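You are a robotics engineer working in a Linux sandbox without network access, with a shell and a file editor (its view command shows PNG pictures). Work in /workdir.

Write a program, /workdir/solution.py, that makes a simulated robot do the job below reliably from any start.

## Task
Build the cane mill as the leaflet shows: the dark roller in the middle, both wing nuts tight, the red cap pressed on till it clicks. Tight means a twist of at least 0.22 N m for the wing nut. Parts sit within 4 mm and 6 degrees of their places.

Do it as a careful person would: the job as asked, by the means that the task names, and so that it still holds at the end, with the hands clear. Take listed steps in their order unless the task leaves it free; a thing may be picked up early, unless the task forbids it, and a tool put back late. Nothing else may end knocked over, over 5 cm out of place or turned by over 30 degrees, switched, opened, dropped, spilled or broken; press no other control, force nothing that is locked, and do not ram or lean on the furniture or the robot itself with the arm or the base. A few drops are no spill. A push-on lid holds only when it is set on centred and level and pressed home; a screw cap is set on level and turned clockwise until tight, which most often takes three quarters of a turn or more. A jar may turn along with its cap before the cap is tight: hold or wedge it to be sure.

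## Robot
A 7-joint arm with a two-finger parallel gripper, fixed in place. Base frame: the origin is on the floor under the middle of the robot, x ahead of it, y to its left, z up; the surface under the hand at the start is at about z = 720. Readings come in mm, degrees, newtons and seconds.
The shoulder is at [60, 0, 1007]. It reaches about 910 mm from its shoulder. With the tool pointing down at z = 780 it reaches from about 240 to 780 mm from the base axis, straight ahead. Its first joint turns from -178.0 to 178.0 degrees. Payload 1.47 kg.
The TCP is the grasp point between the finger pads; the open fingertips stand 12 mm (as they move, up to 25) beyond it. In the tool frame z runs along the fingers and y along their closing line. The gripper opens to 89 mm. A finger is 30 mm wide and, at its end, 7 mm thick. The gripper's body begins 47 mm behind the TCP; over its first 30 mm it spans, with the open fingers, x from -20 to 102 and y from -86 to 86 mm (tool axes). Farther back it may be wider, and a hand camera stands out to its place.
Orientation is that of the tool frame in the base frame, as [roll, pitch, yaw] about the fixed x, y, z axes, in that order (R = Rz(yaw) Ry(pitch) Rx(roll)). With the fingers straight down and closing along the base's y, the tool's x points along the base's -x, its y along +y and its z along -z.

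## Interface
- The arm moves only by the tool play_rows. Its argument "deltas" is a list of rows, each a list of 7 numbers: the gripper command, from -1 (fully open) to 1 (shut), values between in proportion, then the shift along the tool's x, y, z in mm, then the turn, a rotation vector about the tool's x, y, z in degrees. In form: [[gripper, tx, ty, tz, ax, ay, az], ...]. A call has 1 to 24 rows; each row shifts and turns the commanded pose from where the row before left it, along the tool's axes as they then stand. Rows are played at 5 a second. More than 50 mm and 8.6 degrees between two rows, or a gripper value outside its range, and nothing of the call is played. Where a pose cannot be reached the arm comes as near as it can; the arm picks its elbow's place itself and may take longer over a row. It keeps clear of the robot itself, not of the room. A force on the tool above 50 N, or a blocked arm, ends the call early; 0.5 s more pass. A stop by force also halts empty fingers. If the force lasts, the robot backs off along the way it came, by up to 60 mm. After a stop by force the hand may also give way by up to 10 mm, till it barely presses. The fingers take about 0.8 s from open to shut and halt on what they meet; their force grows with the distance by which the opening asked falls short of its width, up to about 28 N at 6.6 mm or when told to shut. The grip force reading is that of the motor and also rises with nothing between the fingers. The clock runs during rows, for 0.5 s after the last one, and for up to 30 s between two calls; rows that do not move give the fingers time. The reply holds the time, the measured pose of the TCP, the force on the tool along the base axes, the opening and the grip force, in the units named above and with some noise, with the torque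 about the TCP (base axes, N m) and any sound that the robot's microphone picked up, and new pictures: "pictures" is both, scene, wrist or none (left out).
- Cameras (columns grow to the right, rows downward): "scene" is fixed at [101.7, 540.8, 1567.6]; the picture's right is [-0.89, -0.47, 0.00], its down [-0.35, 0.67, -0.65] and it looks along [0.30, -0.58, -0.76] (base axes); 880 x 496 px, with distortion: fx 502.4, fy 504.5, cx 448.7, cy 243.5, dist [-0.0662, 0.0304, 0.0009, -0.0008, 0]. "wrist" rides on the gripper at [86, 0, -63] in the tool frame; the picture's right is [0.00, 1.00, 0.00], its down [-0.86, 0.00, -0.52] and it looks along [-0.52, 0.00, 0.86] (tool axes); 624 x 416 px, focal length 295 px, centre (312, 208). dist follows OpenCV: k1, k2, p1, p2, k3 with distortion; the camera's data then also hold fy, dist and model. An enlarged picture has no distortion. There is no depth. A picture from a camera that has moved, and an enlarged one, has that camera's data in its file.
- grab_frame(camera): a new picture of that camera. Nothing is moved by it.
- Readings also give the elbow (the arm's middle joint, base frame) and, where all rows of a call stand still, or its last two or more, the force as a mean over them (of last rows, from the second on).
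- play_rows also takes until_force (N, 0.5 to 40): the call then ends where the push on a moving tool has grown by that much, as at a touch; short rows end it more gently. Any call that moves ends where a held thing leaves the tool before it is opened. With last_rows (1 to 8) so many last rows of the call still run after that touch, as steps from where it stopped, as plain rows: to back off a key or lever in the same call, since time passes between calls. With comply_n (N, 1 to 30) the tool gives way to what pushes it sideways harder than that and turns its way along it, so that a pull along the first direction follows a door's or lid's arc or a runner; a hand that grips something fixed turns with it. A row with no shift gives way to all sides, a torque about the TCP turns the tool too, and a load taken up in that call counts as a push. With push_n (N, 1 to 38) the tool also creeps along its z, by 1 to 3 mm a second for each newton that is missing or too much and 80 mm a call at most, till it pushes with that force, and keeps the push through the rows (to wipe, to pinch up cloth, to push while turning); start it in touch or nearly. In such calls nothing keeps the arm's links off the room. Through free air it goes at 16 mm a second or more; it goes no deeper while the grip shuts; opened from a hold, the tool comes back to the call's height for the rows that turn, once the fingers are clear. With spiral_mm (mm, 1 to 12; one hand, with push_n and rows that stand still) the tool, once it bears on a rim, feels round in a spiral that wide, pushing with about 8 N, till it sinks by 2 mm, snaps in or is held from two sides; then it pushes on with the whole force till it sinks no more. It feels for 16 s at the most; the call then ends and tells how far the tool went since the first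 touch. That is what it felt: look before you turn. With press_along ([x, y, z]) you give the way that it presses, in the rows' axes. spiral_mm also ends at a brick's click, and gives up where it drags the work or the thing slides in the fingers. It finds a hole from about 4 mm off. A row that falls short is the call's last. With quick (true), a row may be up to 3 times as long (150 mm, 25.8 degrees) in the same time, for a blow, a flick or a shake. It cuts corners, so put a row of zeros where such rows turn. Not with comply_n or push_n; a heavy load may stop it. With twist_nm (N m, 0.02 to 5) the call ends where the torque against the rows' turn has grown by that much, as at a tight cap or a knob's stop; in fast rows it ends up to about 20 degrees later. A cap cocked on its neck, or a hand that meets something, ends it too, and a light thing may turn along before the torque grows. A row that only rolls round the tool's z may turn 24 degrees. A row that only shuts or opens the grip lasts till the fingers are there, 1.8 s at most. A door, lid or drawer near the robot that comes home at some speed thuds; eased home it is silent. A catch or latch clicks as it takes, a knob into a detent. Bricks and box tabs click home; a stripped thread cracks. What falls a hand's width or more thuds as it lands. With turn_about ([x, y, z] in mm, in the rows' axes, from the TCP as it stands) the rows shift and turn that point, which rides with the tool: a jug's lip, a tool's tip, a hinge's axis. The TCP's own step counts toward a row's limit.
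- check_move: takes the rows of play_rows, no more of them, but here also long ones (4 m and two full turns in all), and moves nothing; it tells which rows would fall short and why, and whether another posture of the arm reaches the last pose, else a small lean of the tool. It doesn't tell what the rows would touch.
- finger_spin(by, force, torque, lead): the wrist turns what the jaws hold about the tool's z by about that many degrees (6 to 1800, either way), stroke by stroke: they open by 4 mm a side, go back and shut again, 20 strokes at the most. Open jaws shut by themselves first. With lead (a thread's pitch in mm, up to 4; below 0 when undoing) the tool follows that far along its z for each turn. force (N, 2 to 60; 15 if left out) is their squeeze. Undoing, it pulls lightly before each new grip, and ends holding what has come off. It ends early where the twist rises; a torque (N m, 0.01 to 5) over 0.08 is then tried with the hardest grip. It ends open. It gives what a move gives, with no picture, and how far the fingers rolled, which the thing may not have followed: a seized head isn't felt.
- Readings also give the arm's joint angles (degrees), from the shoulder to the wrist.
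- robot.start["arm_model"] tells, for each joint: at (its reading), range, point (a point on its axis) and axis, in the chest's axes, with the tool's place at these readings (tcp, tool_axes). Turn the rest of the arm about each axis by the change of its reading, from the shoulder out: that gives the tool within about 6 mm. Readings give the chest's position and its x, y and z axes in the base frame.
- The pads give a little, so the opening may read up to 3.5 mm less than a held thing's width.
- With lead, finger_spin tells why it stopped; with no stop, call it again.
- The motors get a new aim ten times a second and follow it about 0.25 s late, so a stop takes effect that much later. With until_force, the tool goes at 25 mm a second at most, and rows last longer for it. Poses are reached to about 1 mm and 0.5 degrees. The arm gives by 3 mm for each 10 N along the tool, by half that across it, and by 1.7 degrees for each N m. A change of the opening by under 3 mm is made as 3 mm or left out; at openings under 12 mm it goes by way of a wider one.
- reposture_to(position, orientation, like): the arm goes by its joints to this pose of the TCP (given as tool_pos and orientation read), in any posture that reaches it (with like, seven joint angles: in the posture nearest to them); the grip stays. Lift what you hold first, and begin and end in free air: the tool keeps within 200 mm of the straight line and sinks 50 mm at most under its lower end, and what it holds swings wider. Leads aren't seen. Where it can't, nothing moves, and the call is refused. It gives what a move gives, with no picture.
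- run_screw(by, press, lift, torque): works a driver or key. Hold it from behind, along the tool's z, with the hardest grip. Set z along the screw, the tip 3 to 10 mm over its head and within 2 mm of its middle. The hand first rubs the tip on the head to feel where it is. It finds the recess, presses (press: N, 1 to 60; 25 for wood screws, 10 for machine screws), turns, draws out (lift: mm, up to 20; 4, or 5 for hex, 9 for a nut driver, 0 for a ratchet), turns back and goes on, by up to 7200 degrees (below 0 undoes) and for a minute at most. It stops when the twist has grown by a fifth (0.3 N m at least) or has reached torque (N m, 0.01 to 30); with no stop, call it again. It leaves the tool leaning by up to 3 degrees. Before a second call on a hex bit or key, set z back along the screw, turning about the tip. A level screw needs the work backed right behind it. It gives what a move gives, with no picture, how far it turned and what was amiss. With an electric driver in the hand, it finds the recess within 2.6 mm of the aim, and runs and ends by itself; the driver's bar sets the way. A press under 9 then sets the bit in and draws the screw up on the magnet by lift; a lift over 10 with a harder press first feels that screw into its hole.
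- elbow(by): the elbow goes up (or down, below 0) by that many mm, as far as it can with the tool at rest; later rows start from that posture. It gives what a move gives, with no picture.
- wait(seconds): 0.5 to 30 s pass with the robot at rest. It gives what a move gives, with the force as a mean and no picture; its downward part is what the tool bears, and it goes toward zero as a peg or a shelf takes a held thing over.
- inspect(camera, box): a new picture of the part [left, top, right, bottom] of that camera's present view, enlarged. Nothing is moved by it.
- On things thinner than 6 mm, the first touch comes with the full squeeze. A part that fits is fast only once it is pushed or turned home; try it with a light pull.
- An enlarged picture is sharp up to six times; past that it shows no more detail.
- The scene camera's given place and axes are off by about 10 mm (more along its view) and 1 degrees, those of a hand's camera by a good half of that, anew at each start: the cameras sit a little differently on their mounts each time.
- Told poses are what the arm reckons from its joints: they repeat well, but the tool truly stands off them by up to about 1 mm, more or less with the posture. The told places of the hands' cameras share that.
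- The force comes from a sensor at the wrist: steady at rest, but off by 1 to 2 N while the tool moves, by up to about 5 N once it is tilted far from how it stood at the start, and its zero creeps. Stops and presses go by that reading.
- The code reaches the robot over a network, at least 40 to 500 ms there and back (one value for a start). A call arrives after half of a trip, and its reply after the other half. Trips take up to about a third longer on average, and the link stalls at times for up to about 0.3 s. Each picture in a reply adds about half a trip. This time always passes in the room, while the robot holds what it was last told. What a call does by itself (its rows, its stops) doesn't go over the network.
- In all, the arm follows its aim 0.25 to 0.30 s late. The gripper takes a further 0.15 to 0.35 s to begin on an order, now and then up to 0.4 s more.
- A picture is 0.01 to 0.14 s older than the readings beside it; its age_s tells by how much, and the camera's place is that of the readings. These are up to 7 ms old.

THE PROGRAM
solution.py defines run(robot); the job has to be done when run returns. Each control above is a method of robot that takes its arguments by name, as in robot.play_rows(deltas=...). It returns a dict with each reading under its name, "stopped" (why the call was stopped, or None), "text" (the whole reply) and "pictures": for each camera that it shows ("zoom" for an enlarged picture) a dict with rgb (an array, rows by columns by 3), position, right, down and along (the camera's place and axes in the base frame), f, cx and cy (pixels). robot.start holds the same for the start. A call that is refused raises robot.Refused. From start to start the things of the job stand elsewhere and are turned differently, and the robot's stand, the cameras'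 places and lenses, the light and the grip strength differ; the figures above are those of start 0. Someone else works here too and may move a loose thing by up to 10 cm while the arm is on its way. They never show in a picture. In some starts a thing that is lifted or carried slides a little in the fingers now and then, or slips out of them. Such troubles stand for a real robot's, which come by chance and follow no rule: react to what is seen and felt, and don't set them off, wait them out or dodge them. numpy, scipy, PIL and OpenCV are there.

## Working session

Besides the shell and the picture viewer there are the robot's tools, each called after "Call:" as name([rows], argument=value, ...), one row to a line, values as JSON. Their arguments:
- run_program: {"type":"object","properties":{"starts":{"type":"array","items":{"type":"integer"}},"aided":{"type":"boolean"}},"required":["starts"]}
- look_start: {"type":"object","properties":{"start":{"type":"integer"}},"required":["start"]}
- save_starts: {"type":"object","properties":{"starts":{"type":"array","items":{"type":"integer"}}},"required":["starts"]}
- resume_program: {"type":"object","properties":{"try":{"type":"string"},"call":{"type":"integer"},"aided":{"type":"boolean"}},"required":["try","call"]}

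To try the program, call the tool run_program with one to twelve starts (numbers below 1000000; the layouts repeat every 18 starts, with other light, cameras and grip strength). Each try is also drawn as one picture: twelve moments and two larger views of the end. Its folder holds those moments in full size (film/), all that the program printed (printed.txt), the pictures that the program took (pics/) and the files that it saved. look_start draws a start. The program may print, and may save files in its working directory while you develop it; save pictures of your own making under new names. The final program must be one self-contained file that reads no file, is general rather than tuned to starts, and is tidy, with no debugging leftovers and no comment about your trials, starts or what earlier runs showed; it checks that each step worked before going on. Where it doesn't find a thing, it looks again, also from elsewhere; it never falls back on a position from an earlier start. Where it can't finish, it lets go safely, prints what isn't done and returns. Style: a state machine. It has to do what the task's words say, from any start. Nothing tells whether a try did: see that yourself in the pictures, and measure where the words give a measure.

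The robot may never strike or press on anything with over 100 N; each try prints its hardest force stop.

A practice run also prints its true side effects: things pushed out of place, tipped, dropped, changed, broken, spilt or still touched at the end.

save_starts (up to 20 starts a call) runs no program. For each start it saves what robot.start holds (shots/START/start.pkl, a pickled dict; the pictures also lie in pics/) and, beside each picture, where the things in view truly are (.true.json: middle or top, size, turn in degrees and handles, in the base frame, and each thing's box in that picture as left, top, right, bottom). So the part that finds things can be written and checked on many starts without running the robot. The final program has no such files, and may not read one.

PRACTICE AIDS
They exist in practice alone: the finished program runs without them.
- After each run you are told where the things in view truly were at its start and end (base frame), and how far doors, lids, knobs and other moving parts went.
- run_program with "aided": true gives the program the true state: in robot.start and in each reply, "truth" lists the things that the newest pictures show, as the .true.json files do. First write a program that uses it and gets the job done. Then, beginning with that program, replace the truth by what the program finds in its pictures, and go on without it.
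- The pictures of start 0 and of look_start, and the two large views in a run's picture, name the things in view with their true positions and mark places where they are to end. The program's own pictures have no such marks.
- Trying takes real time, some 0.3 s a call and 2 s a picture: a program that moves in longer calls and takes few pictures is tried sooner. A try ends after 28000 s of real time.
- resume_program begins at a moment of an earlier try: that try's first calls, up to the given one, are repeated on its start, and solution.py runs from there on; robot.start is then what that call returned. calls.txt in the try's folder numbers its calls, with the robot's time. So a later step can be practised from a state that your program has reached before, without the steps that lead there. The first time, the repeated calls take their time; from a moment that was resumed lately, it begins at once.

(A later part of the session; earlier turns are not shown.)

```bash
cd /workdir; grep -E "TROUBLE|thud|moved \[\(|SLIDE|build=False" runs/029*/log.txt | cut -c1-230; cat runs/029_start77/stops.txt | grep -v "as much as was asked" | cut -c1-250 | head
```

```text
runs/029_start72/log.txt:96 TROUBLE in pick: the bush is not between the fingers
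runs/029_start72/log.txt:  plan pillar [551.4 -520.5 757.5]@0 build=False g0 hc0.0 c1.2 lean 10/10 spin -3/-3 to [570.2 -331.4 788.9]
runs/029_start72/log.txt:419 TROUBLE in pick: the way up was stopped (stopped in row 4: the held thing left the tool; the commanded pose is now the measured one)
runs/029_start72/log.txt:  plan wing nut [705. 198.1 729.3]@90 build=False g1 hc2.0 c5.6 lean 0/60 spin 20/6 to [431.5 271.2 748.9]
runs/029_start72/log.txt:538 TROUBLE in tighten: play_rows was refused: row 1 steps farther than a row can; nothing moved
runs/029_start72/log.txt:  plan wing nut [314.3 -24.1 729.3]@90 build=False g1 hc2.0 c2.0 lean 0/0 spin -4/6 to [434.3 272.8 745.]
runs/029_start72/log.txt:  plan wing nut [438.9 279.7 729.4]@90 build=False g3 hc3.6 c7.3 lean 57/3 spin 5/-5 to [446.6 281.8 756.2]
runs/029_start72/log.txt:788 TROUBLE in pick: the way up was stopped (stopped in row 5: the held thing left the tool; the commanded pose is now the measured one)
runs/029_start73/log.txt:  plan dark roller [748.8 131.2 798.]@0 build=False g0 hc0.0 c1.2 lean 10/10 spin 36/0 to [362.6 302.6 853.8]
runs/029_start73/log.txt:  plan wing nut [480.8 207.6 729.3]@90 build=False g1 hc5.5 c10.9 lean 57/33 spin -19/-3 to [423.6 328.9 750.1]
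runs/029_start73/log.txt:  plan wing nut [326.7 -91.7 729.3]@90 build=False g1 hc2.0 c5.6 lean 0/60 spin 2/-3 to [402.1 307.3 748.9]
runs/029_start73/log.txt:  plan gear [589.3 -632.9 731.]@0 build=False g0 hc2.9 c7.2 lean 33/33 spin 18/39 to [381. -393.1 763.2]
runs/029_start75/log.txt:123 TROUBLE in pick: the bush is not between the fingers
runs/029_start75/log.txt:  plan pillar [657.7 -461.2 757.5]@0 build=False g0 hc0.0 c1.2 lean 10/10 spin -4/6 to [367.3 379.7 788.9]
runs/029_start75/log.txt:  plan wing nut [438.8 264.7 729.3]@90 build=False g1 hc2.0 c5.9 lean 0/60 spin 108/0 to [385.2 325.2 748.9]
runs/029_start75/log.txt:  plan wing nut [426.5 -108.8 731.3]@86 build=False g1 hc3.2 c7.7 lean 6/50 spin 161/-3 to [380.2 -356.5 753.1]
runs/029_start76/log.txt:  plan wing nut [307.7 77.7 729.3]@90 build=False g1 hc2.0 c5.8 lean 0/60 spin -8/9 to [363.3 -372. 748.9]
runs/029_start76/log.txt:  plan wing nut [230.1 -29.3 729.3]@90 build=False g1 hc4.8 c8.4 lean 33/27 spin -89/-6 to [360.5 -372.9 756.5]
runs/029_start77/log.txt:  plan pale roller [657.4 435.2 786.]@0 build=False g0 hc0.9 c2.1 lean 10/10 spin 29/6 to [425.7 452.9 852.7]
runs/029_start77/log.txt:365 TROUBLE in pick: the way up was stopped (stopped in row 7: the held thing left the tool; the commanded pose is now the measured one)
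runs/029_start77/log.txt:  plan wing nut [289.1 -160.1 729.3]@90 build=False g1 hc2.0 c6.2 lean 0/60 spin -64/-3 to [402.1 307.3 748.9]
runs/029_start77/log.txt:482 TROUBLE in pick: the way up was stopped (stopped in row 6: the held thing left the tool; the commanded pose is now the measured one)
runs/029_start77/log.txt:  507 t881 reposture_to -> part [-6.1 131.8 253.7] yaw -171.9 tilt 0.1 F [-0.1 -1.6 0.3] Mz 0.01 w 0.00 heard: thud | stops so far: 1, the hardest at 124 N | stopped: the held thing left the tool
runs/029_start77/log.txt:507 TROUBLE in seat: a move over the table was stopped (the held thing left the tool; the commanded pose is now the measured one)
runs/029_start77/log.txt:  plan wing nut [393.3 157.7 729.3]@90 build=False g1 hc4.8 c8.4 lean 33/27 spin 167/-3 to [401.4 306.6 756.5]
runs/029_start77/log.txt:530 TROUBLE in pick: there is no free way for the arm
runs/029_start77/log.txt:  plan wing nut [414. 327.1 729.4]@90 build=False g3 hc3.6 c7.3 lean 57/3 spin -14/1 to [415.6 320. 756.2]
runs/029_start77/log.txt:  plan wing nut [507.2 151.4 728.5]@119 build=False g1 hc5.5 c11.5 lean 5/33 spin -85/132 to [409.3 309.5 752.4]
runs/029_start77/log.txt:  plan wing nut [406.3 313.9 728.9]@91 build=False g4 hc3.2 c4.2 lean 7/10 spin 44/42 to [412.9 314.5 750.]
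runs/029_start77/log.txt:  plan wing nut [406.1 314.6 728.6]@90 build=False g4 hc3.2 c4.2 lean 7/10 spin 44/42 to [412.9 314.5 750.]
runs/029_start77/log.txt:  plan wing nut [413.3 315. 729.4]@90 build=False g2 hc2.0 c6.2 lean 0/60 spin 131/-7 to [402.6 306.8 748.9]
runs/029_start77/log.txt:  933 t1819 reposture_to -> part [-89.6 -191.1 254.4] yaw 129.3 tilt 0.3 F [6.8 10.2 0.6] Mz 0.05 w 0.00 heard: thud | stops so far: 1, the hardest at 124 N | stopped: the held thing left the tool
runs/029_start77/log.txt:933 TROUBLE in seat: a move over the table was stopped (the held thing left the tool; the commanded pose is now the measured one)
runs/029_start77/log.txt:  plan crank [464.9 -304.6 732.]@90 build=False g1 hc2.0 c2.1 lean 0/0 spin 84/-2 to [370.7 -338.9 748.1]
runs/029_start77/log.txt:  plan crank [409.6 -314.8 732.]@90 build=False g1 hc3.6 c9.1 lean 57/33 spin -2/-2 to [390.5 -358.7 767.5]
runs/029_start78/log.txt:  95 t151 rows 8r z161 -> part [0.5 0.5 76.1] yaw 180.0 tilt 0.1 F [-0.1 -0.7 0.7] Mz -0.01 w 0.00 heard: thud | @6: the held thing left the tool
runs/029_start78/log.txt:95 TROUBLE in seat: the way down did not arrive (stopped in row 6: the held thing left the tool; the commanded pose is now the measured one)
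runs/029_start78/log.txt:  plan pale roller [595.9 471.8 786.]@0 build=False g0 hc0.0 c1.2 lean 10/10 spin -3/3 to [290.5 452.6 853.8]
runs/029_start78/log.txt:295 TROUBLE in seat: the way down did not arrive (None)
runs/029_start78/log.txt:313 TROUBLE in seat: the pillar did not go in
runs/029_start78/log.txt:331 TROUBLE in seat: the pillar did not go in
runs/029_start78/log.txt:  plan bush [264.2 14.4 731.5]@0 build=False g0 hc0.0 c1.2 lean 10/10 spin 4/0 to [478.7 -418.7 750.7]
runs/029_start78/log.txt:499 TROUBLE in choose: the bush cannot be taken
runs/029_start78/log.txt:510 TROUBLE in choose: the bush cannot be taken
runs/029_start78/log.txt:521 TROUBLE in choose: the bush cannot be taken
runs/029_start78/log.txt:532 TROUBLE in choose: the bush cannot be taken
133 stopped in row 4: the force on the tool passed its limit at 124 N (the readings are from after the stop); the commanded pose is now the measured one
365 stopped in row 7: the held thing left the tool; the commanded pose is now the measured one
482 stopped in row 6: the held thing left the tool; the commanded pose is now the measured one
507 the held thing left the tool; the commanded pose is now the measured one
644 stopped in row 8: the torque grew by the amount asked; the commanded pose is now the measured one
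834 stopped in row 9: the torque grew by the amount asked; the commanded pose is now the measured one
933 the held thing left the tool; the commanded pose is now the measured one
```

```bash
cd /workdir/dev; cat f.sh v.sh; cat src/40_arm.py
```

```text
#!/bin/bash
# compact view of a log: states, fits, stops and guarded moves.  usage: f.sh run [from_call] [to_call]
awk -v a=${2:-0} -v b=${3:-99999} '{n=$1+0; if(n>0)c=n} c>=a&&c<=b' /workdir/runs/$1*/log.txt | grep -E "s\] |TROUBLE|fit |plan |@[0-9]|\{|found|moved \[\(|Error|^X|sound|click|thud" | grep -vE "\] (CHOOSE|LOCATE|PICK|CHECK)|uf: 8\} -> at [^@]*$" | sed -E 's/ t[0-9]+ rows//; s/ rot \[[^]]*\]//' | cut -c1-${W:-190}
#!/bin/bash
# full view of a log between calls. usage: v.sh run from to
awk -v a=$2 -v b=$3 '{n=$1+0; if(n>0)c=n} c>=a&&c<=b' /workdir/runs/$1*/log.txt | sed -E 's/ t[0-9]+ rows//; s/ t[0-9]+ reposture_to/ repo/; s/ Mz -?0.0[0-2]//; s/\[[0-9]+s\] //' | cut -c1-${W:-170}
# --------------------------------------------------------------------------------------
# The arm
# --------------------------------------------------------------------------------------

SHOULDER = np.array([60.0, 0.0, 1007.0])
FULL_OPENING = 88.8
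TOOL_DOWN = np.diag([-1.0, 1.0, -1.0])


def polar_pose(azimuth, radius, z, lean_out, lean_left, spin):
    """A tool pose about the shoulder. With no spin the camera is on the outer side."""
    around = turn(UP * azimuth)
    R = around @ turn((lean_left, -lean_out, 0)) @ turn(UP * (180 - spin)) @ TOOL_DOWN
    return pose(around @ (radius, 0, z) + SHOULDER * (1, 1, 0), R)


def polar_of(T):
    out = T[:3, 3] - SHOULDER
    R = turn(UP * -heading(out)) @ T[:3, :3]
    lean = unit(np.cross(-UP, R[:, 2])) * angle_between(-UP, R[:, 2])
    spin = wrap(-heading(turn(-lean) @ R[:, 0]))
    return np.array([heading(out), np.hypot(*out[:2]), T[2, 3], -lean[1], lean[0], spin])


def between(a, b, step=40.0, turn_step=8.0):
    """Poses on the straight way from a (left out) to b."""
    shift, rotvec = b[:3, 3] - a[:3, 3], turn_of(b[:3, :3] @ a[:3, :3].T)
    count = int(np.ceil(max(np.linalg.norm(shift) / step, np.linalg.norm(rotvec) / turn_step, 1)))
    return [pose(a[:3, 3] + t * shift, turn(t * rotvec) @ a[:3, :3])
            for t in np.arange(1, count + 1) / count]


def round_about(a, b, step=40.0, turn_step=7.0):
    """Poses from a (left out) round the shoulder to b, never across the wrist's end stop."""
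    ends = polar_of(a), polar_of(b)
    fine = [polar_pose(*p) for p in np.linspace(*ends, 9)]
    need = max(max(np.linalg.norm(q[:3, 3] - p[:3, 3]) / step,
                   np.linalg.norm(turn_of(p[:3, :3].T @ q[:3, :3])) / turn_step)
               for p, q in zip(fine, fine[1:]))
    return [polar_pose(*p) for p in np.linspace(*ends, int(8 * need) + 2)[1:]]


class Kinematics:
    """Joint angles for tool poses, with the elbow kept up."""

    def __init__(self, start):
        model, chest = start["arm_model"], start["chest position"]
        self.at, self.axes = np.array(model["at"]), unit(model["axis"])
        self.points = np.add(model["point"], chest)
        self.tool = pose(np.add(model["tcp"], chest), np.array(model["tool_axes"]).T)
        self.low, self.high = (np.array(model["range"]) + (2, -2)).T
        self.low[[1, 3]] = -53, 25      # not leaning far back, nor stretched

    def forward(self, q):
        """Tool poses, and the joints' points and axes, for rows of joint angles."""
        T, points, axes = np.tile(np.eye(4), (len(q), 1, 1)), [], []
        for point, axis, angles in zip(self.points, self.axes, (q - self.at).T):
            points.append(T[:, :3, :3] @ point + T[:, :3, 3])
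            axes.append(T[:, :3, :3] @ axis)
            joint = np.tile(np.eye(4), (len(q), 1, 1))
            joint[:, :3, :3] = turn(angles[:, None] * axis)
            joint[:, :3, 3] = point - joint[:, :3, :3] @ point
            T = T @ joint
        return T @ self.tool, np.stack(points, 1), np.stack(axes, 1)

    def solve(self, poses, near=None, margin=1.0):
        """Joint angles, the joints' points, and whether each pose is reached, off the joints' ends."""
        poses = np.asarray(poses)
        q = np.array([(p[0], 20, 0, 100, 0, 60 - p[3], p[5]) if near is None else near
                      for p in map(polar_of, poses)])
        ease = np.array([1, 1, 0.15, 1, 1, 1, 1])
        for _ in range(25):
            q = np.clip(q, self.low + 8 * margin, self.high - 8 * margin * (np.arange(7) != 3))
            T, points, axes = self.forward(q)
            error = np.c_[(poses[:, :3, 3] - T[:, :3, 3]) / 300,
                          np.radians(turn_of(poses[:, :3, :3] @ T[:, :3, :3].transpose(0, 2, 1)))]
            if np.abs(error).max() < 1e-3:
                break
            J = np.concatenate([np.cross(axes, T[:, None, :3, 3] - points) / 300, axes], axis=2)
            J = J * ease[:, None]
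            gain = np.linalg.solve(J.transpose(0, 2, 1) @ J + 1e-3 * np.eye(6), error[..., None])
            step = np.degrees(J @ gain)[..., 0] * ease
            q = q + step / np.maximum(1, np.abs(step).max(1, keepdims=True) / 20)
        return q, points, np.abs(error).max(1) < 4e-3


class Arm:
    """The robot's controls, in terms of tool poses."""

    def __init__(self, robot):
        self.robot, self.reply = robot, robot.start
        self.kinematics = Kinematics(robot.start)
        self.hand_eye = NOMINAL_HAND_EYE
        self.aim, self.jaws = self.tool, FULL_OPENING       # the pose and the opening asked
        self.clicked = False

    @property
    def tool(self):
        R = Rotation.from_euler("xyz", self.reply["orientation"], degrees=True).as_matrix()
        return pose(self.reply["tool_pos"], R)

    @property
    def opening(self):
        return self.reply["width"]

    @property
    def force(self):
        return np.array(self.reply["contact_force"])

    @property
    def twist(self):
        """The torque against a clockwise turn about the upright."""
        return self.reply["wrist_torque"][2]

    @property
    def joints(self):
        return np.array(self.reply["joint angles"])

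    def call(self, control, **arguments):
        try:
            self.reply = getattr(self.robot, control)(**arguments)
        except self.robot.Refused as refusal:
            raise Trouble(f"{control} was refused: {refusal}") from None
        heard = self.reply["text"].partition("heard:")[2].partition("\n")[0]
        self.clicked |= "click" in heard or "snap" in heard
        return self.reply["stopped"]

    def step_to(self, goal):
        """The row that takes the aim to a pose. The robot counts in tenths of a mm; so does the aim."""
        step = inverse(self.aim) @ goal
        shift, rotvec = np.round(step[:3, 3], 1), np.round(turn_of(step[:3, :3]), 2)
        self.aim = self.aim @ pose(shift, turn(rotvec))
        return [*shift.tolist(), *rotvec.tolist()]

    def follow(self, poses, rest=0, **options):
        """Move through poses and rest for some rows; returns why it was stopped, if it was."""
        goals, grip = [*poses, *[None] * rest], 1 - 2 * self.jaws / FULL_OPENING
        for first in range(0, len(goals), 24):
            path, rows = [self.aim], []
            for goal in goals[first:first + 24]:
                rows.append([grip, *([0.0] * 6 if goal is None else self.step_to(goal))])
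                path.append(self.aim)
            self.aim = path[0]
            stopped = self.call("play_rows", deltas=rows, **options)
            self.aim = path[-1]
            if stopped and "row's line" in stopped:
                fine = [T for a, b in zip(path, path[1:]) for T in between(a, b, 0.5, 0.5)]
                self.aim = min(fine, key=lambda T: sum(self.miss(T)))
            elif stopped or "push_n" in options:
                self.aim = self.tool
            elif np.linalg.norm(self.force) < 2 and self.miss(self.aim)[0] > 1.6:
                self.aim = self.tool        # the robot had given way by itself
            if stopped:
                return stopped
        return None

    def move(self, goal, step=40.0, rest=0, **options):
        return self.follow(between(self.aim, goal, step), rest, **options)

    def miss(self, goal):
        """How far (mm, degrees) the tool is from a pose."""
        return (float(np.linalg.norm(goal[:3, 3] - self.tool[:3, 3])),
                float(np.linalg.norm(turn_of(goal[:3, :3].T @ self.tool[:3, :3]))))

    def set_jaws(self, opening):
        self.jaws = float(np.clip(opening, 0.0, FULL_OPENING))
        self.follow([], rest=3)

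    def reposture(self, goal, joints=None):
        """Go by the joints to a pose high above the table, with the elbow up."""
        joints = self.kinematics.solve([goal])[0][0] if joints is None else joints
        angles = Rotation.from_matrix(goal[:3, :3]).as_euler("xyz", degrees=True)
        try:
            stopped = self.call("reposture_to", position=goal[:3, 3].tolist(), orientation=angles.tolist(),
                                like=joints.tolist())
        except Trouble:
            return self.follow(round_about(self.aim, goal), rest=2)
        self.aim = self.tool if stopped else goal
        return stopped

    def look(self, window=None):
        """A view from the hand's camera, enlarged to a window of its picture if one is given."""
        if window is None:
            picture = self.robot.grab_frame(camera="wrist")["pictures"]["wrist"]
        else:
            box_ = [int(round(v)) for v in window]
            picture = self.robot.inspect(camera="wrist", box=box_)["pictures"]["zoom"]
        return View(picture, self.hand_eye, self.opening)

    def look_at(self, points, margin=12.0):
        """A view enlarged to some points, with a margin (mm) round them."""
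        lens = self.robot.start["pictures"]["wrist"]
        size = np.array(lens["rgb"].shape[1::-1])
        seen = apply(inverse(self.tool @ self.hand_eye), points)
        scale = lens["f"] / np.maximum(seen[:, 2:], 30.0)
        uv = (lens["cx"], lens["cy"]) + seen[:, :2] * scale
        low, high = (uv - margin * scale).min(0).clip(0, size), (uv + margin * scale).max(0).clip(0, size)
        span = size * np.clip(((high - low) / size).max(), 1 / 5, 1)
        corner = np.clip((low + high - span) / 2, 0, size - span)
        return self.look([*corner, *(corner + span)])
```

```bash
cd /workdir/dev; W=260 ./v.sh 029_start77 118 142; echo; cat ../runs/029_start77/stops.txt | head -3
```

```text
  118 3r z0 -> at [333.8 -46.8 840.7] e[-0.2 0.2 -0.2] F [0.1 -0.2 0.2] w 48.00 
  119 1r z0 -> at [334.5 -47. 840.9] e[0.1 -0. 0.1] F [0.1 0. 0.4] w 48.00 
  120 13r z90 {uf: 8} -> at [334.6 -47.1 751.2] e[0.2 -0.1 0.4] F [0. -0.1 0.4] w 48.00 
  121 3r z0 -> at [334.5 -47.1 751.3] e[0.1 -0.1 0.5] F [0. -0.3 0.4] w 31.50 
  122 9r z-226 -> part [-174.4 -20.4 224.9] yaw 162.6 tilt 0.1 e[0.4 -0.1 -0.1] F [-0.1 -0.3 -0.4] w 31.50 
122 SEAT left lower bush
  123 repo -> part [-0.4 50.1 225.5] yaw -135.0 tilt 0.2 F [-0.1 -0.4 -0.4] w 31.50 
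  124 8r z161 -> part [0. 51.2 64.1] yaw -135.0 tilt 0.2 e[0.2 0.5 -0.3] F [0. -0.3 -0.6] w 31.50 
  125 fit bush s 0.91 d(tool) [0.1 0.6 -1.] rot [-0. -0.5 -0.]
  126 1r z14 -> part [0.5 51.3 51.7] yaw -135.0 tilt 0.2 e[0.5 0.2 -0.1] F [0. -0.3 -0.5] w 31.50 
  127 7r z11 {uf: 6} -> part [0.4 51. 40.7] yaw -135.0 tilt 0.2 e[0.4 -0.1 0.3] F [-0. -0.3 -0.4] w 31.50 
  128 3r z0 -> at [531. 20.9 791.] e[0.4 -0.1 0.3] F [-0.1 -0.3 0.] w 38.70 
128 PRESS left lower bush
  129 2r z-24 -> at [529.7 20.5 814.9] e[-0.5 -0.1 0.1] F [-0.1 -0.2 0.1] w 38.70 
  130 3r z0 -> at [529.9 20.5 815.] e[-0.3 -0.1 0.2] F [0. -0.2 0.1] w 17.70 
  131 12r z19 {uf: 3} -> at [530.5 20.3 806.7] F [-0.3 -0.3 0.8] w 17.70 @6: touch
  132 10r z0 {push_n: 12, comply_n: 2} -> at [530.8 20.6 805.1] F [-2.7 -0.3 10.8] w 18.00 
  133 10r z0 {push_n: 19, comply_n: 2} -> at [529.6 20.2 798.1] F [-1. -0.5 10.2] w 17.70 stops so far: 1, the hardest at 124 N | @4: the force on the tool passed its limit at 124 N (the readings are from after the stop)
  134 8r z-27 -> at [530.3 20. 824.7] e[0.7 -0.2 -0.6] F [-0.1 -0.3 0.1] w 17.70 stops so far: 1, the hardest at 124 N
134 CHECK left lower bush
  135 7r z-144 -> at [530.4 20. 969.] e[0.8 -0.2 -0.1] F [-0.1 -0.5 -0.1] w 17.70 stops so far: 1, the hardest at 124 N
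  137 4r z0 -> at [487.8 62. 969.] e[0.6 -0.6 -0.3] F [-0.3 -0.2 0.1] w 17.70 stops so far: 1, the hardest at 124 N
  138 fit bush s 0.81 d(tool) [0.8 0.4 -0.8] rot [-0.4 -0.8 0.1]
138 CHOOSE right lower bush
  plan bush [686.4 278.2 731.5]@0 build=True g0 hc0.0 c1.0 lean 0/0 spin -6/35 to [530.2 -81.4 791.3]
138 LOCATE right lower bush
  139 3r z0 -> at [487.9 61.9 969.] e[0.7 -0.7 -0.3] F [-0.1 -0.4 0.1] w 88.80 stops so far: 1, the hardest at 124 N
  140 repo -> at [582.4 298.5 965.] F [0.1 -0.4 0.2] Mz 0.03 w 88.80 stops so far: 1, the hardest at 124 N
  142 review pale0.81 bush0.84 pale0.85 moved []

76 stopped in row 10: the force on the tool changed by as much as was asked; the commanded pose now lies on the row's line, as far along as the tool got
102 stopped in row 5: the force on the tool changed by as much as was asked; the commanded pose now lies on the row's line, as far along as the tool got
131 stopped in row 6: the force on the tool changed by as much as was asked; the commanded pose now lies on the row's line, as far along as the tool got
```

```bash
cd /workdir/dev; cat src/45_planning.py
```

```text
# --------------------------------------------------------------------------------------
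# Planning: where the hand fits, and how to hold a part
# --------------------------------------------------------------------------------------

HOVER = 90.0            # the hand comes straight down on a part from this height
STEEPEST = 61.0         # the most that the tool may lean
LEAN_COST = 0.06        # for each degree


@dataclass(eq=False)
class Hold:
    """A way to hold a part: the tool's pose in the part's frame."""
    grip: Grip
    tool: np.ndarray
    cost: float
    straight: bool          # fit to build the part in with


@dataclass(eq=False)
class Way:
    """How the tool leaves a pose: straight up to a corner, and on to a pose over everything."""
    corner: np.ndarray
    top: np.ndarray
    joints: np.ndarray      # at the top


@dataclass(eq=False)
class Plan:
    """Take a thing with the tool at pick, and let go of it with the tool at drop."""
    thing: Thing
    hold: Hold
    pick: np.ndarray
    opening: float
    drop: np.ndarray
    cost: float


@functools.lru_cache(maxsize=None)
def holds(kind):
    found = []
    swings = [0, 180] + [s * t for s in SIDES for t in (10, 20, 33, 45, 57, 70, 80, 90, 105, 123, 135, 150)]
    for rank, grip in enumerate(kind.grips):
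        inward = -UP if grip.across[2] == 0 else Y
        frame = np.c_[np.cross(grip.across, inward), grip.across, inward]
        phases = range(0, kind.period or 1, 15 if grip.round else 180)
        for phase, swing, bite, side in itertools.product(phases, swings, grip.bites, (0, 6, -6, 11, -11)):
            if side == 0 or swing % 90:
                tool = (pose(grip.at, turn(UP * phase) @ frame @ turn(Y * swing))
                        @ pose((side, 0, bite - fingertip(grip.width))))
                cost = 2 * min(rank, 1) + 0.4 * (grip.bites[0] - bite) + 0.15 * abs(side)
                found.append(Hold(grip, tool, cost, rank == 0 and swing == 0))
    return found


def copies(T, period):
    """The poses that come to the same for a thing with this period."""
    return [T @ pose(yaw=yaw) for yaw in range(0, 360, period or 15)]


def leans(hold, places):
    """How far the tool leans with a hold on a part at each place; endless if it is too far or too low."""
    upward = (places @ hold.tool)[:, 2]
    angles = np.degrees(np.arccos(np.clip(-upward[:, 2], -1, 1)))
    lowest = (upward[:, :3] @ finger_shape(hold.grip.width).corners.T).min(1) + upward[:, 3]
    return np.where((angles < STEEPEST) & (lowest > TABLE + 1.1), angles, np.inf)


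class World:
    """The things on the table, and the room that they leave for the arm."""

    def __init__(self, kinematics):
        self.kinematics, self.things, self.table = kinematics, [], None
        self.failed_holds = []
        self.picks = {}         # by thing and hold, as far as they have been worked out

    def all(self, kind):
        return [t for t in self.things if t.kind is kind]

    def loose(self, kind=None):
        return [t for t in self.things if t.kind.grips and not t.built_in and kind in (None, t.kind)]

    def movable(self):
        return [t for t in self.things if not t.built_in and t.kind not in (MILL, SHEET)]

    def missing(self):
        return [k for k in LOOSE_KINDS if len(self.all(k)) < k.count]

    def without(self, *things):
        return [t for t in self.things if t not in things]

    @staticmethod
    def clearance(body, things, most):
        return min([most] + [gap(body, t.body, most) for t in things])

    def posture(self, tools, near, margin):
        """Joint angles for poses that follow each other, with the wrist and forearm clear; or None."""
        near = self.kinematics.solve(tools[:1])[0][0] if near is None else near
        angles, joints, reached = self.kinematics.solve(tools, near, margin)
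        if not reached.all() or np.abs(np.diff(angles, axis=0)).max(initial=0) > 45:
            return None
        line = np.vstack([np.r_[np.linspace(j[3], j[5], 12), np.linspace(j[5], apply(tool, UP * -190), 5)]
                          for j, tool in zip(joints, tools)])
        room = 65 + 10 * margin
        if line[:, 2].min() < TABLE + room or any(
                t.kind.shape.nearest(apply(inverse(t.pose), line), room) < room for t in self.things):
            return None
        return angles

    def ceiling(self):
        """The level over which the arm may go by its joints, sinking as it may."""
        return max([TABLE + 160] + [heights(t.body)[1] for t in self.things if t.kind is not SHEET]) + 65

    def vantage(self, point, out, left):
        """A tool pose over everything from which the camera sees a point, looking so far out and left."""
        azimuth, radius = polar_of(pose(point))[:2]
        z = self.ceiling() + 20
        out = np.clip(out, *np.degrees(np.arctan2((radius - 620, radius - 400), z + 95 - point[2])))
        tool = polar_pose(azimuth, 0, 0, 31 + out, left, 0)
        camera = tool @ NOMINAL_HAND_EYE
        tool = shifted(tool, point - camera[:3, 3])
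        return shifted(tool, camera[:3, 2] * (z - tool[2, 3]) / camera[2, 2])

    def way_up(self, tool, rise, things, load=None, near=None, margin=1.0):
        """A way from a pose, straight up by rise at least; load is a body in the tool's frame.

        Plans keep a margin, which may be given up when they are carried out.
        """
        bodies = [(finger_shape(40.0), pose()), (hand_shape(FULL_OPENING), pose())] + [load] * bool(load)
        full = max(rise, self.ceiling() - min(heights((shape, tool @ T))[0] for shape, T in bodies))
        azimuth, radius, z, *attitude = polar_of(tool)
        radii = sorted({float(np.clip(radius, 300, 600)), 600, 540, 470, 400}, key=lambda r: abs(r - radius))
        for r, up in itertools.product(radii, (full, (full + rise) / 2, rise)):
            corner, top = shifted(tool, UP * up), polar_pose(azimuth, r, z + full, *attitude)
            angles = self.posture([tool, *between(tool, corner, 60), *between(corner, top, 60)], near, margin)
            if angles is not None and all(self.clearance((shape, at @ T), things, 12) >= 7 + 5 * margin
                                          for at in between(corner, top, 20) for shape, T in bodies):
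                return Way(corner, top, angles[-1])
        return None

    def crowding(self, tool, openings, part, things):
        """A cost for how tight it is for the hand round a part (a body) and over it; None if it does not fit."""
        fixed = [t for t in things if t.built_in or t.kind is MILL]
        loose = [t for t in things if t not in fixed]
        hand, cost = hand_shape(max(openings)), 0.0
        if heights((hand, tool))[0] < TABLE + 6 or gap((hand, tool), (ROBOT_COLUMN, pose()), 30) < 30:
            return None
        if gap((hand, tool), part, 4) < 4 or gap((finger_shape(min(openings) + 3), tool), part, 0.3) < 0.3:
            return None
        limits = [(hand, fixed, 3, 20), (hand, loose, 4, 20)]
        for fingers in map(finger_shape, openings):
            limits += [(fingers, fixed, 0.8, 4), (fingers, loose, 1.5, 8)]
            if heights((fingers, tool))[0] < TABLE + 1.1:
                return None
        for shape, near, least, ample in limits:
            room = self.clearance((shape, tool), near, ample)
            if room < least:
                return None
            cost += 2 * (1 - room / ample) ** 2
        for z in range(15, 200, 20):
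            if any(self.clearance((shape, shifted(tool, UP * z)), near, least) < least
                   for shape, near, least, _ in limits):
                return None
        return cost

    def best_pose(self, kind, hold, places, things, plays, rise):
        """The cheapest (cost, tool, opening) for a hold on a part at one of the places, or None."""
        costs = LEAN_COST * leans(hold, places)
        places, costs = places[np.isfinite(costs)], costs[np.isfinite(costs)]
        if not len(places):
            return None
        tools = places @ hold.tool
        q, _, reached = self.kinematics.solve(tools)
        costs += (q[:, 6] / 150) ** 4 + 2 * (np.abs(q[:, 5]) < 12) + np.where(reached, 0, np.inf)
        best, budget, load = None, np.inf, (kind.shape, inverse(hold.tool))
        for k, (rank, play) in itertools.product(np.argsort(costs), enumerate(plays)):
            if costs[k] + rank < budget:
                openings = hold.grip.width, min(hold.grip.width + 2 * play, FULL_OPENING)
                tight = self.crowding(tools[k], openings, (kind.shape, places[k]), things)
                if tight is None or costs[k] + rank + tight >= budget:
                    continue
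                if self.way_up(tools[k], rise, things, load):
                    best = costs[k] + rank + tight, tools[k], openings[1]
                    budget = best[0] - 0.3
                else:
                    costs[k] = np.inf
        return best

    def can_take(self, kind, T, things, straight=False):
        sources = np.array(copies(T, kind.period))
        return any(self.best_pose(kind, hold, sources, things, (4,), HOVER)
                   for hold in holds(kind) if (hold.straight if straight else hold.grip.lifts))

    def transfer(self, thing, places, rise=HOVER, straight=False, budget=30.0):
        """The cheapest plan that takes a thing to one of the places, or None."""
        kind, others, best = thing.kind, self.without(thing), None
        sources, places = np.array(copies(thing.pose, kind.period)), np.array(places)
        costs = {hold: hold.cost + 3 * self.failed_holds.count(hold)
                 for hold in holds(kind) if (hold.straight if straight else hold.grip.lifts)}
        least = {hold: cost + LEAN_COST * (leans(hold, sources).min() + leans(hold, places).min())
                 for hold, cost in costs.items()}
        for hold in sorted(least, key=least.get):
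            if least[hold] >= budget:
                break
            if (thing, hold) not in self.picks:
                self.picks[thing, hold] = self.best_pose(kind, hold, sources, others, (8, 4), HOVER)
            pick = self.picks[thing, hold]
            drop = pick and self.best_pose(kind, hold, places, others, (3.5,), rise)
            if drop and costs[hold] + pick[0] + drop[0] < budget:
                best = Plan(thing, hold, pick[1], pick[2], drop[1], costs[hold] + pick[0] + drop[0])
                budget = best.cost - 0.5
        return best

    def slide(self, thing):
        """A plan that slides a thing along the table to where it can be lifted, or None."""
        kind, others = thing.kind, self.without(thing)
        sources, room = np.array(copies(thing.pose, kind.period)), self.clearance(thing.body, others, 6) - 1
        picks = [(hold, self.best_pose(kind, hold, sources, others, (8, 4), HOVER)) for hold in holds(kind)
                 if not hold.grip.lifts and not hold.tool[0, 2] and hold not in self.failed_holds]
        picks = sorted(((hold, *pick) for hold, pick in picks if pick), key=lambda p: p[0].cost + p[1])[:6]
        for distance, (x, y) in itertools.product((30, 60, 100, 150) if picks else (), circle(1, sides=12)):
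            path = [np.array([x, y, 0]) * d for d in range(10, distance + 1, 10)]
            bodies = [(kind.shape, shifted(thing.pose, d)) for d in path]
            if (min(self.clearance(body, others, 6) for body in bodies) > room
                    and self.from_edge(thing.middle + path[-1]) > 50 and self.can_take(kind, bodies[-1][1], others)):
                for hold, cost, tool, opening in picks:
                    if self.way_up(shifted(tool, path[-1]), HOVER, others) and None not in (
                            self.crowding(shifted(tool, d), (hold.grip.width, opening), body, others)
                            for d, body in zip(path, bodies)):
                        return Plan(thing, hold, tool, opening, shifted(tool, path[-1]), cost)
        return None

    def from_edge(self, point):
        return cv2.pointPolygonTest(np.float32(self.table), tuple(point[:2]), True)

    def free_spots(self, thing, most=4):
        """Places on the table with much room round them, well within reach."""
        spots = np.array([polar_pose(azimuth, radius, TABLE, 0, 0, 0)[:3, 3]
                          for azimuth in range(-66, 67, 3) for radius in range(350, 620, 20)])
        inside = np.array([self.from_edge(spot) for spot in spots])
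        room = np.min([cKDTree(apply(t.pose, t.kind.shape.samples)[:, :2]).query(spots[:, :2])[0]
                       for t in self.without(thing)], axis=0)
        score = np.minimum(np.minimum(room, inside), 140) - 0.02 * np.linalg.norm(spots - thing.middle, axis=1)
        score -= 0.15 * np.abs(np.linalg.norm((spots - SHOULDER)[:, :2], axis=1) - 470)
        score[np.minimum(room, inside - 20) < thing.kind.shape.radius / 2 + 25] = -np.inf
        chosen = []
        while len(chosen) < most and np.isfinite(score.max()):
            chosen.append(spots[score.argmax()])
            score[np.linalg.norm(spots - chosen[-1], axis=1) < 100] = -np.inf
        return chosen

    def stages(self, thing):
        """Sets of places from which a thing may be easier to build in, the most promising first."""
        kind, shape, spots = thing.kind, thing.kind.shape, self.free_spots(thing)

        def on_table(*ways, towards=-1.0):
            for spot in spots:
                places = [resting(shape, turn(UP * yaw) @ R, *spot[:2]) for yaw in range(0, 360, 15) for R in ways]
                yield [T for T in places if unit((SHOULDER - spot)[:2]) @ T[:2, 2] >= towards]

        def tilted(angle):
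            axes = {grip.across for grip in kind.grips if grip.across[2] == 0} | {(int(kind.period > 0), 0, 0)}
            return [turn(np.multiply(axis, s * angle)) for s in SIDES for axis in axes if any(axis)]

        yield from on_table(np.eye(3))
        for holder in self.all(BLOCK):      # the flat strainer is easier to take off the holder's top
            top = heights(holder.body)[1]
            if kind is STRAINERS and thing.middle[2] < top - 3:
                yield [resting(shape, holder.pose[:3, :3] @ turn(UP * yaw) @ R, *holder.middle[:2], top)
                       for yaw in range(0, 360, 90) for R in tilts(90, -90)]
        if kind.rights and thing.tilt > kind.rights:
            yield from on_table(*tilted(kind.rights))
        lying = tilted(90) if kind.period in (0, 90) else tilts(90, -90)
        yield from on_table(*lying, towards=0.6)        # its top to the robot: so it is easiest to stand up
        yield from on_table(*lying)
        yield from on_table(thing.pose[:3, :3])

    def trapped(self, newcomer):
        """The loose parts that touch the mill, or could not be taken once a newcomer is built in."""
        mill = [t for t in self.things if t.built_in or t.kind is MILL] + [newcomer]
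        return [t for t in self.loose() if gap(t.body, newcomer.body, 200) < 200
                and (self.clearance(t.body, mill, 2) < 2 or not self.can_take(t.kind, t.pose, mill))]

    def plan_for(self, step, goal):
        """A plan that builds a part in, or else one that prepares for that; and which it is."""
        self.picks, parts, best = {}, self.loose(step.kind), None
        places = copies(shifted(goal, UP * step.release), 0 if step.kind is NUTS else step.kind.period)
        neighbours = [t for t in self.loose() if t not in parts and self.clearance(t.body, parts, 60) < 60]
        for group in (self.trapped(Thing(step.kind, goal, True)), parts, neighbours):
            for part in (t for t in group if t in parts):
                best = self.transfer(part, places, step.entries[0] + 15, True, best.cost if best else 12) or best
            if best:
                return best, True
            for stage in itertools.zip_longest(*map(self.stages, group)):
                for part, spots in zip(group, stage):
                    best = spots and self.transfer(part, spots, budget=best.cost if best else 30) or best
                if best:
                    return best, False
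            for part in group:
                best = best or self.slide(part)
            if best:
                return best, False
        raise Trouble(f"the {step.kind.name} cannot be taken")
```

```bash
cd /workdir; for r in runs/027* runs/028* runs/029*; do [ -f $r/log.txt ] && awk -v r=$r '/\] PRESS/{p=1; s=r" "$4" "$5" "$6":"; n=0; next} /\] [A-Z]+ /{ if(p&&n>1&&s!~/cap/) print s; p=0} p&&/uf: 3/{match($0,/at \[[^]]*\]/); split(substr($0,RSTART+4,RLENGTH-5),a," "); s=s" touch "a[3]} p&&/push_n/{n++; match($0,/at \[[^]]*\]/); split(substr($0,RSTART+4,RLENGTH-5),a," "); match($0,/F \[[^]]*\]/); split(substr($0,RSTART+3,RLENGTH-4),f," "); match($0,/push_n: [0-9]+/); s=s" | "substr($0,RSTART+8,RLENGTH-8)"N z"a[3]" F"f[3]; if($0~/limit/) s=s" STOP"}' $r/log.txt; done | cut -c6-220
```

```text
(no output)
```

```bash
cd /workdir; for r in runs/027* runs/028* runs/029*; do [ -f $r/log.txt ] && awk -v r=$r '/\] PRESS/{p=1; s=r" "$4" "$5" "$6":"; n=0; next} /\] [A-Z]+ /{ if(p&&s~/cap/) print s; p=0} p&&/uf: 3/{match($0,/at \[[^]]*\]/); split(substr($0,RSTART+4,RLENGTH-5),a," "); s=s" touch "a[3]} p&&/push_n/{n++; match($0,/at \[[^]]*\]/); split(substr($0,RSTART+4,RLENGTH-5),a," "); match($0,/F \[[^]]*\]/); split(substr($0,RSTART+3,RLENGTH-4),f," "); match($0,/push_n: [0-9]+/); s=s" | "substr($0,RSTART+8,RLENGTH-8)"N z"a[3]" F"f[3]; if($0~/limit/) s=s" STOP"; if($0~/click|snap/) s=s" CLICK"}' $r/log.txt; done | cut -c6-260; sed -n 60,134p dev/src/25_kinds.py
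```

```text
027_start38 red cap :
027_start45 red cap :
027_start47 red cap :
027_start51 red cap :
027_start52 red cap :
027_start53 red cap :
028_start62 red cap :
028_start66 red cap :
029_start72 red cap :
029_start73 red cap :
029_start75 red cap :
029_start76 red cap :
029_start77 red cap :
                (Grip((0, 0, 122), 9.6, (13,)), Grip((0, 0, 60), 48, (12, 7), round=True)))


NUT_ROLL = 19.0         # how far a lying nut can roll before a wing meets the table

MILL = Kind("base", BASE, period=360)
STAND, SHEET = Kind("rack", RACK, period=180), Kind("leaflet", LEAFLET, period=360)
BLOCK = Kind("strainer holder", HOLDER, period=180)
STRAINERS = Kind("strainer", STRAINER, 1, 180, tilts(0, 90),
                 (Grip((0, 0, 30), 3.9, (14, 8)), Grip((0, 0, 30), 45, (9, 5, 0.7), (1, 0, 0))))
BUSHES = Kind("bush", BUSH, 6, 0, tilts(0, 180, 90, 68),
              (Grip((0, 0, 18.7), 31.8, (12.5, 8, 3), round=True), Grip((0, 0, 4), 20.4, (7, 4), round=True)))
KINGS, PALES = roller_kind("dark roller", KING, 1), roller_kind("pale roller", PALE, 2)
PILLARS = Kind("pillar", PILLAR, 2, 0, tilts(0, 90), (Grip((0, 0, 60), 24.8, (16, 11, 6), round=True),),
               reversible=True)
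BEAMS = Kind("head beam", BEAM, 1, 180, tilts(0, 90),
             (Grip((0, 0, 6), 42, (4, 1.5), round=True), Grip((0, 0, 6), 12, (4, -6), (0, 0, 1)),
              *(Grip((s * STUD_Y, 0, 6), 30, (4, 1.5), round=True, lifts=False) for s in SIDES)),
             rights=60, reversible=True)
NUTS = Kind("wing nut", NUT, 2, 180, tilts(90, 0, 118.5) + tilts(90, roll=NUT_ROLL) + tilts(90, roll=-NUT_ROLL),
            (Grip((0, 0, 19), 5, (4.5,)), Grip((0, 0, 19), 43, (8, 5, 3.3), (1, 0, 0)),
             *(Grip((0, 0, 19), 42.6, (8,), tuple(turn(UP * s * NUT_ROLL) @ X)) for s in SIDES),
             Grip((0, 0, 12.1), 24.3, (7, 4), (0, 0, 1))), rights=30)
GEARS = Kind("gear", GEAR, 3, 90, tilts(0, 180, 90),
             (Grip((0, 0, 18), 26.8, (5, 2), round=True), Grip((0, 0, 6), 57.4, (9, 4, 1.5), round=True)), rights=66)
CRANKS = Kind("crank", CRANK, 1, 360, tilts(0, 90, -90),
              (Grip((0, 0, 8), 24, (5.5,)), Grip((88, 0, 40), 21.6, (9, 5), round=True),
               Grip((0, 0, 8), 16, (9, 5), (0, 0, 1))))
CAPS = Kind("red cap", CAP, 1, 0, tilts(0, 90, 180),
            tuple(Grip((0, 0, z), 20.6, (5.5, 2), round=True) for z in (8.5, 3.5)), rights=45)
# In the order in which they are looked for: what is plain to see first.
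LOOSE_KINDS = (STAND, GEARS, BEAMS, CRANKS, PILLARS, KINGS, PALES, BLOCK, BUSHES, CAPS, STRAINERS, NUTS)


def resting(shape, R, x=0.0, y=0.0, level=TABLE):
    """The pose of a shape that rests on a level, turned by R, with its middle over x, y."""
    middle = R @ shape.middle
    return pose((x - middle[0], y - middle[1], level - (shape.corners @ R[2]).min()), R)


@dataclass(frozen=True, eq=False)
class Step:
    """A step of the leaflet."""
    name: str
    kind: Kind
    place: np.ndarray       # in the base's frame
    entries: tuple          # the heights over its place at which the part meets a rim or a tip
    caught: float = 0.0     # if it goes over a roller's shaft: the height at which it guides that shaft
    release: float = 0.0    # the height at which the fingers have to let go of it
    pressed: float = 0.0    # if it is a push fit: the height from which it can be pressed home


def leaflet_steps():
    rows = (("middle", 0), ("left", 1), ("right", -1))

    def at(row, z):
        """Neighbouring gears mesh when their squares differ by half a tooth."""
        return pose((0, row * SOCKET_PITCH, z), yaw=15 * abs(row))

    return [
        Step("strainer", STRAINERS, pose((SLOT_X, 0, FLOOR), yaw=90), (21,)),
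        *(Step(f"{n} lower bush", BUSHES, at(k, 30.4), (14.4,), 0, 10, 14.6) for n, k in rows),
        *(Step(f"{n} roller", PALES if k else KINGS, at(k, 32.3), (22,)) for n, k in rows),
        *(Step(f"{n} pillar", PILLARS, pose((0, k * STUD_Y, BOSS)), (98,)) for n, k in rows[1:]),
        Step("head beam", BEAMS, pose((0, 0, 119.2), yaw=90), (68, 23)),
        *(Step(f"{n} upper bush", BUSHES, at(k, 117.5), (*((46.4,) if k else (70.4, 59.4)), 21.4, 14.4),
               30, 10, 14.6) for n, k in rows),
        *(Step(f"{n} wing nut", NUTS, pose((0, k * STUD_Y, 131.2)), (11.5,)) for n, k in rows[1:]),
        *(Step(f"{n} gear", GEARS, at(k, 140.5), (23.5, 11.6) if k else (47.5, 36.5), 15)
          for n, k in rows),
        Step("crank", CRANKS, pose((0, 0, 162.5), yaw=180), (25.5, 14.5), 5),
        Step("red cap", CAPS, pose((0, 0, 180.8)), (7.5,), pressed=6.5),
    ]
```

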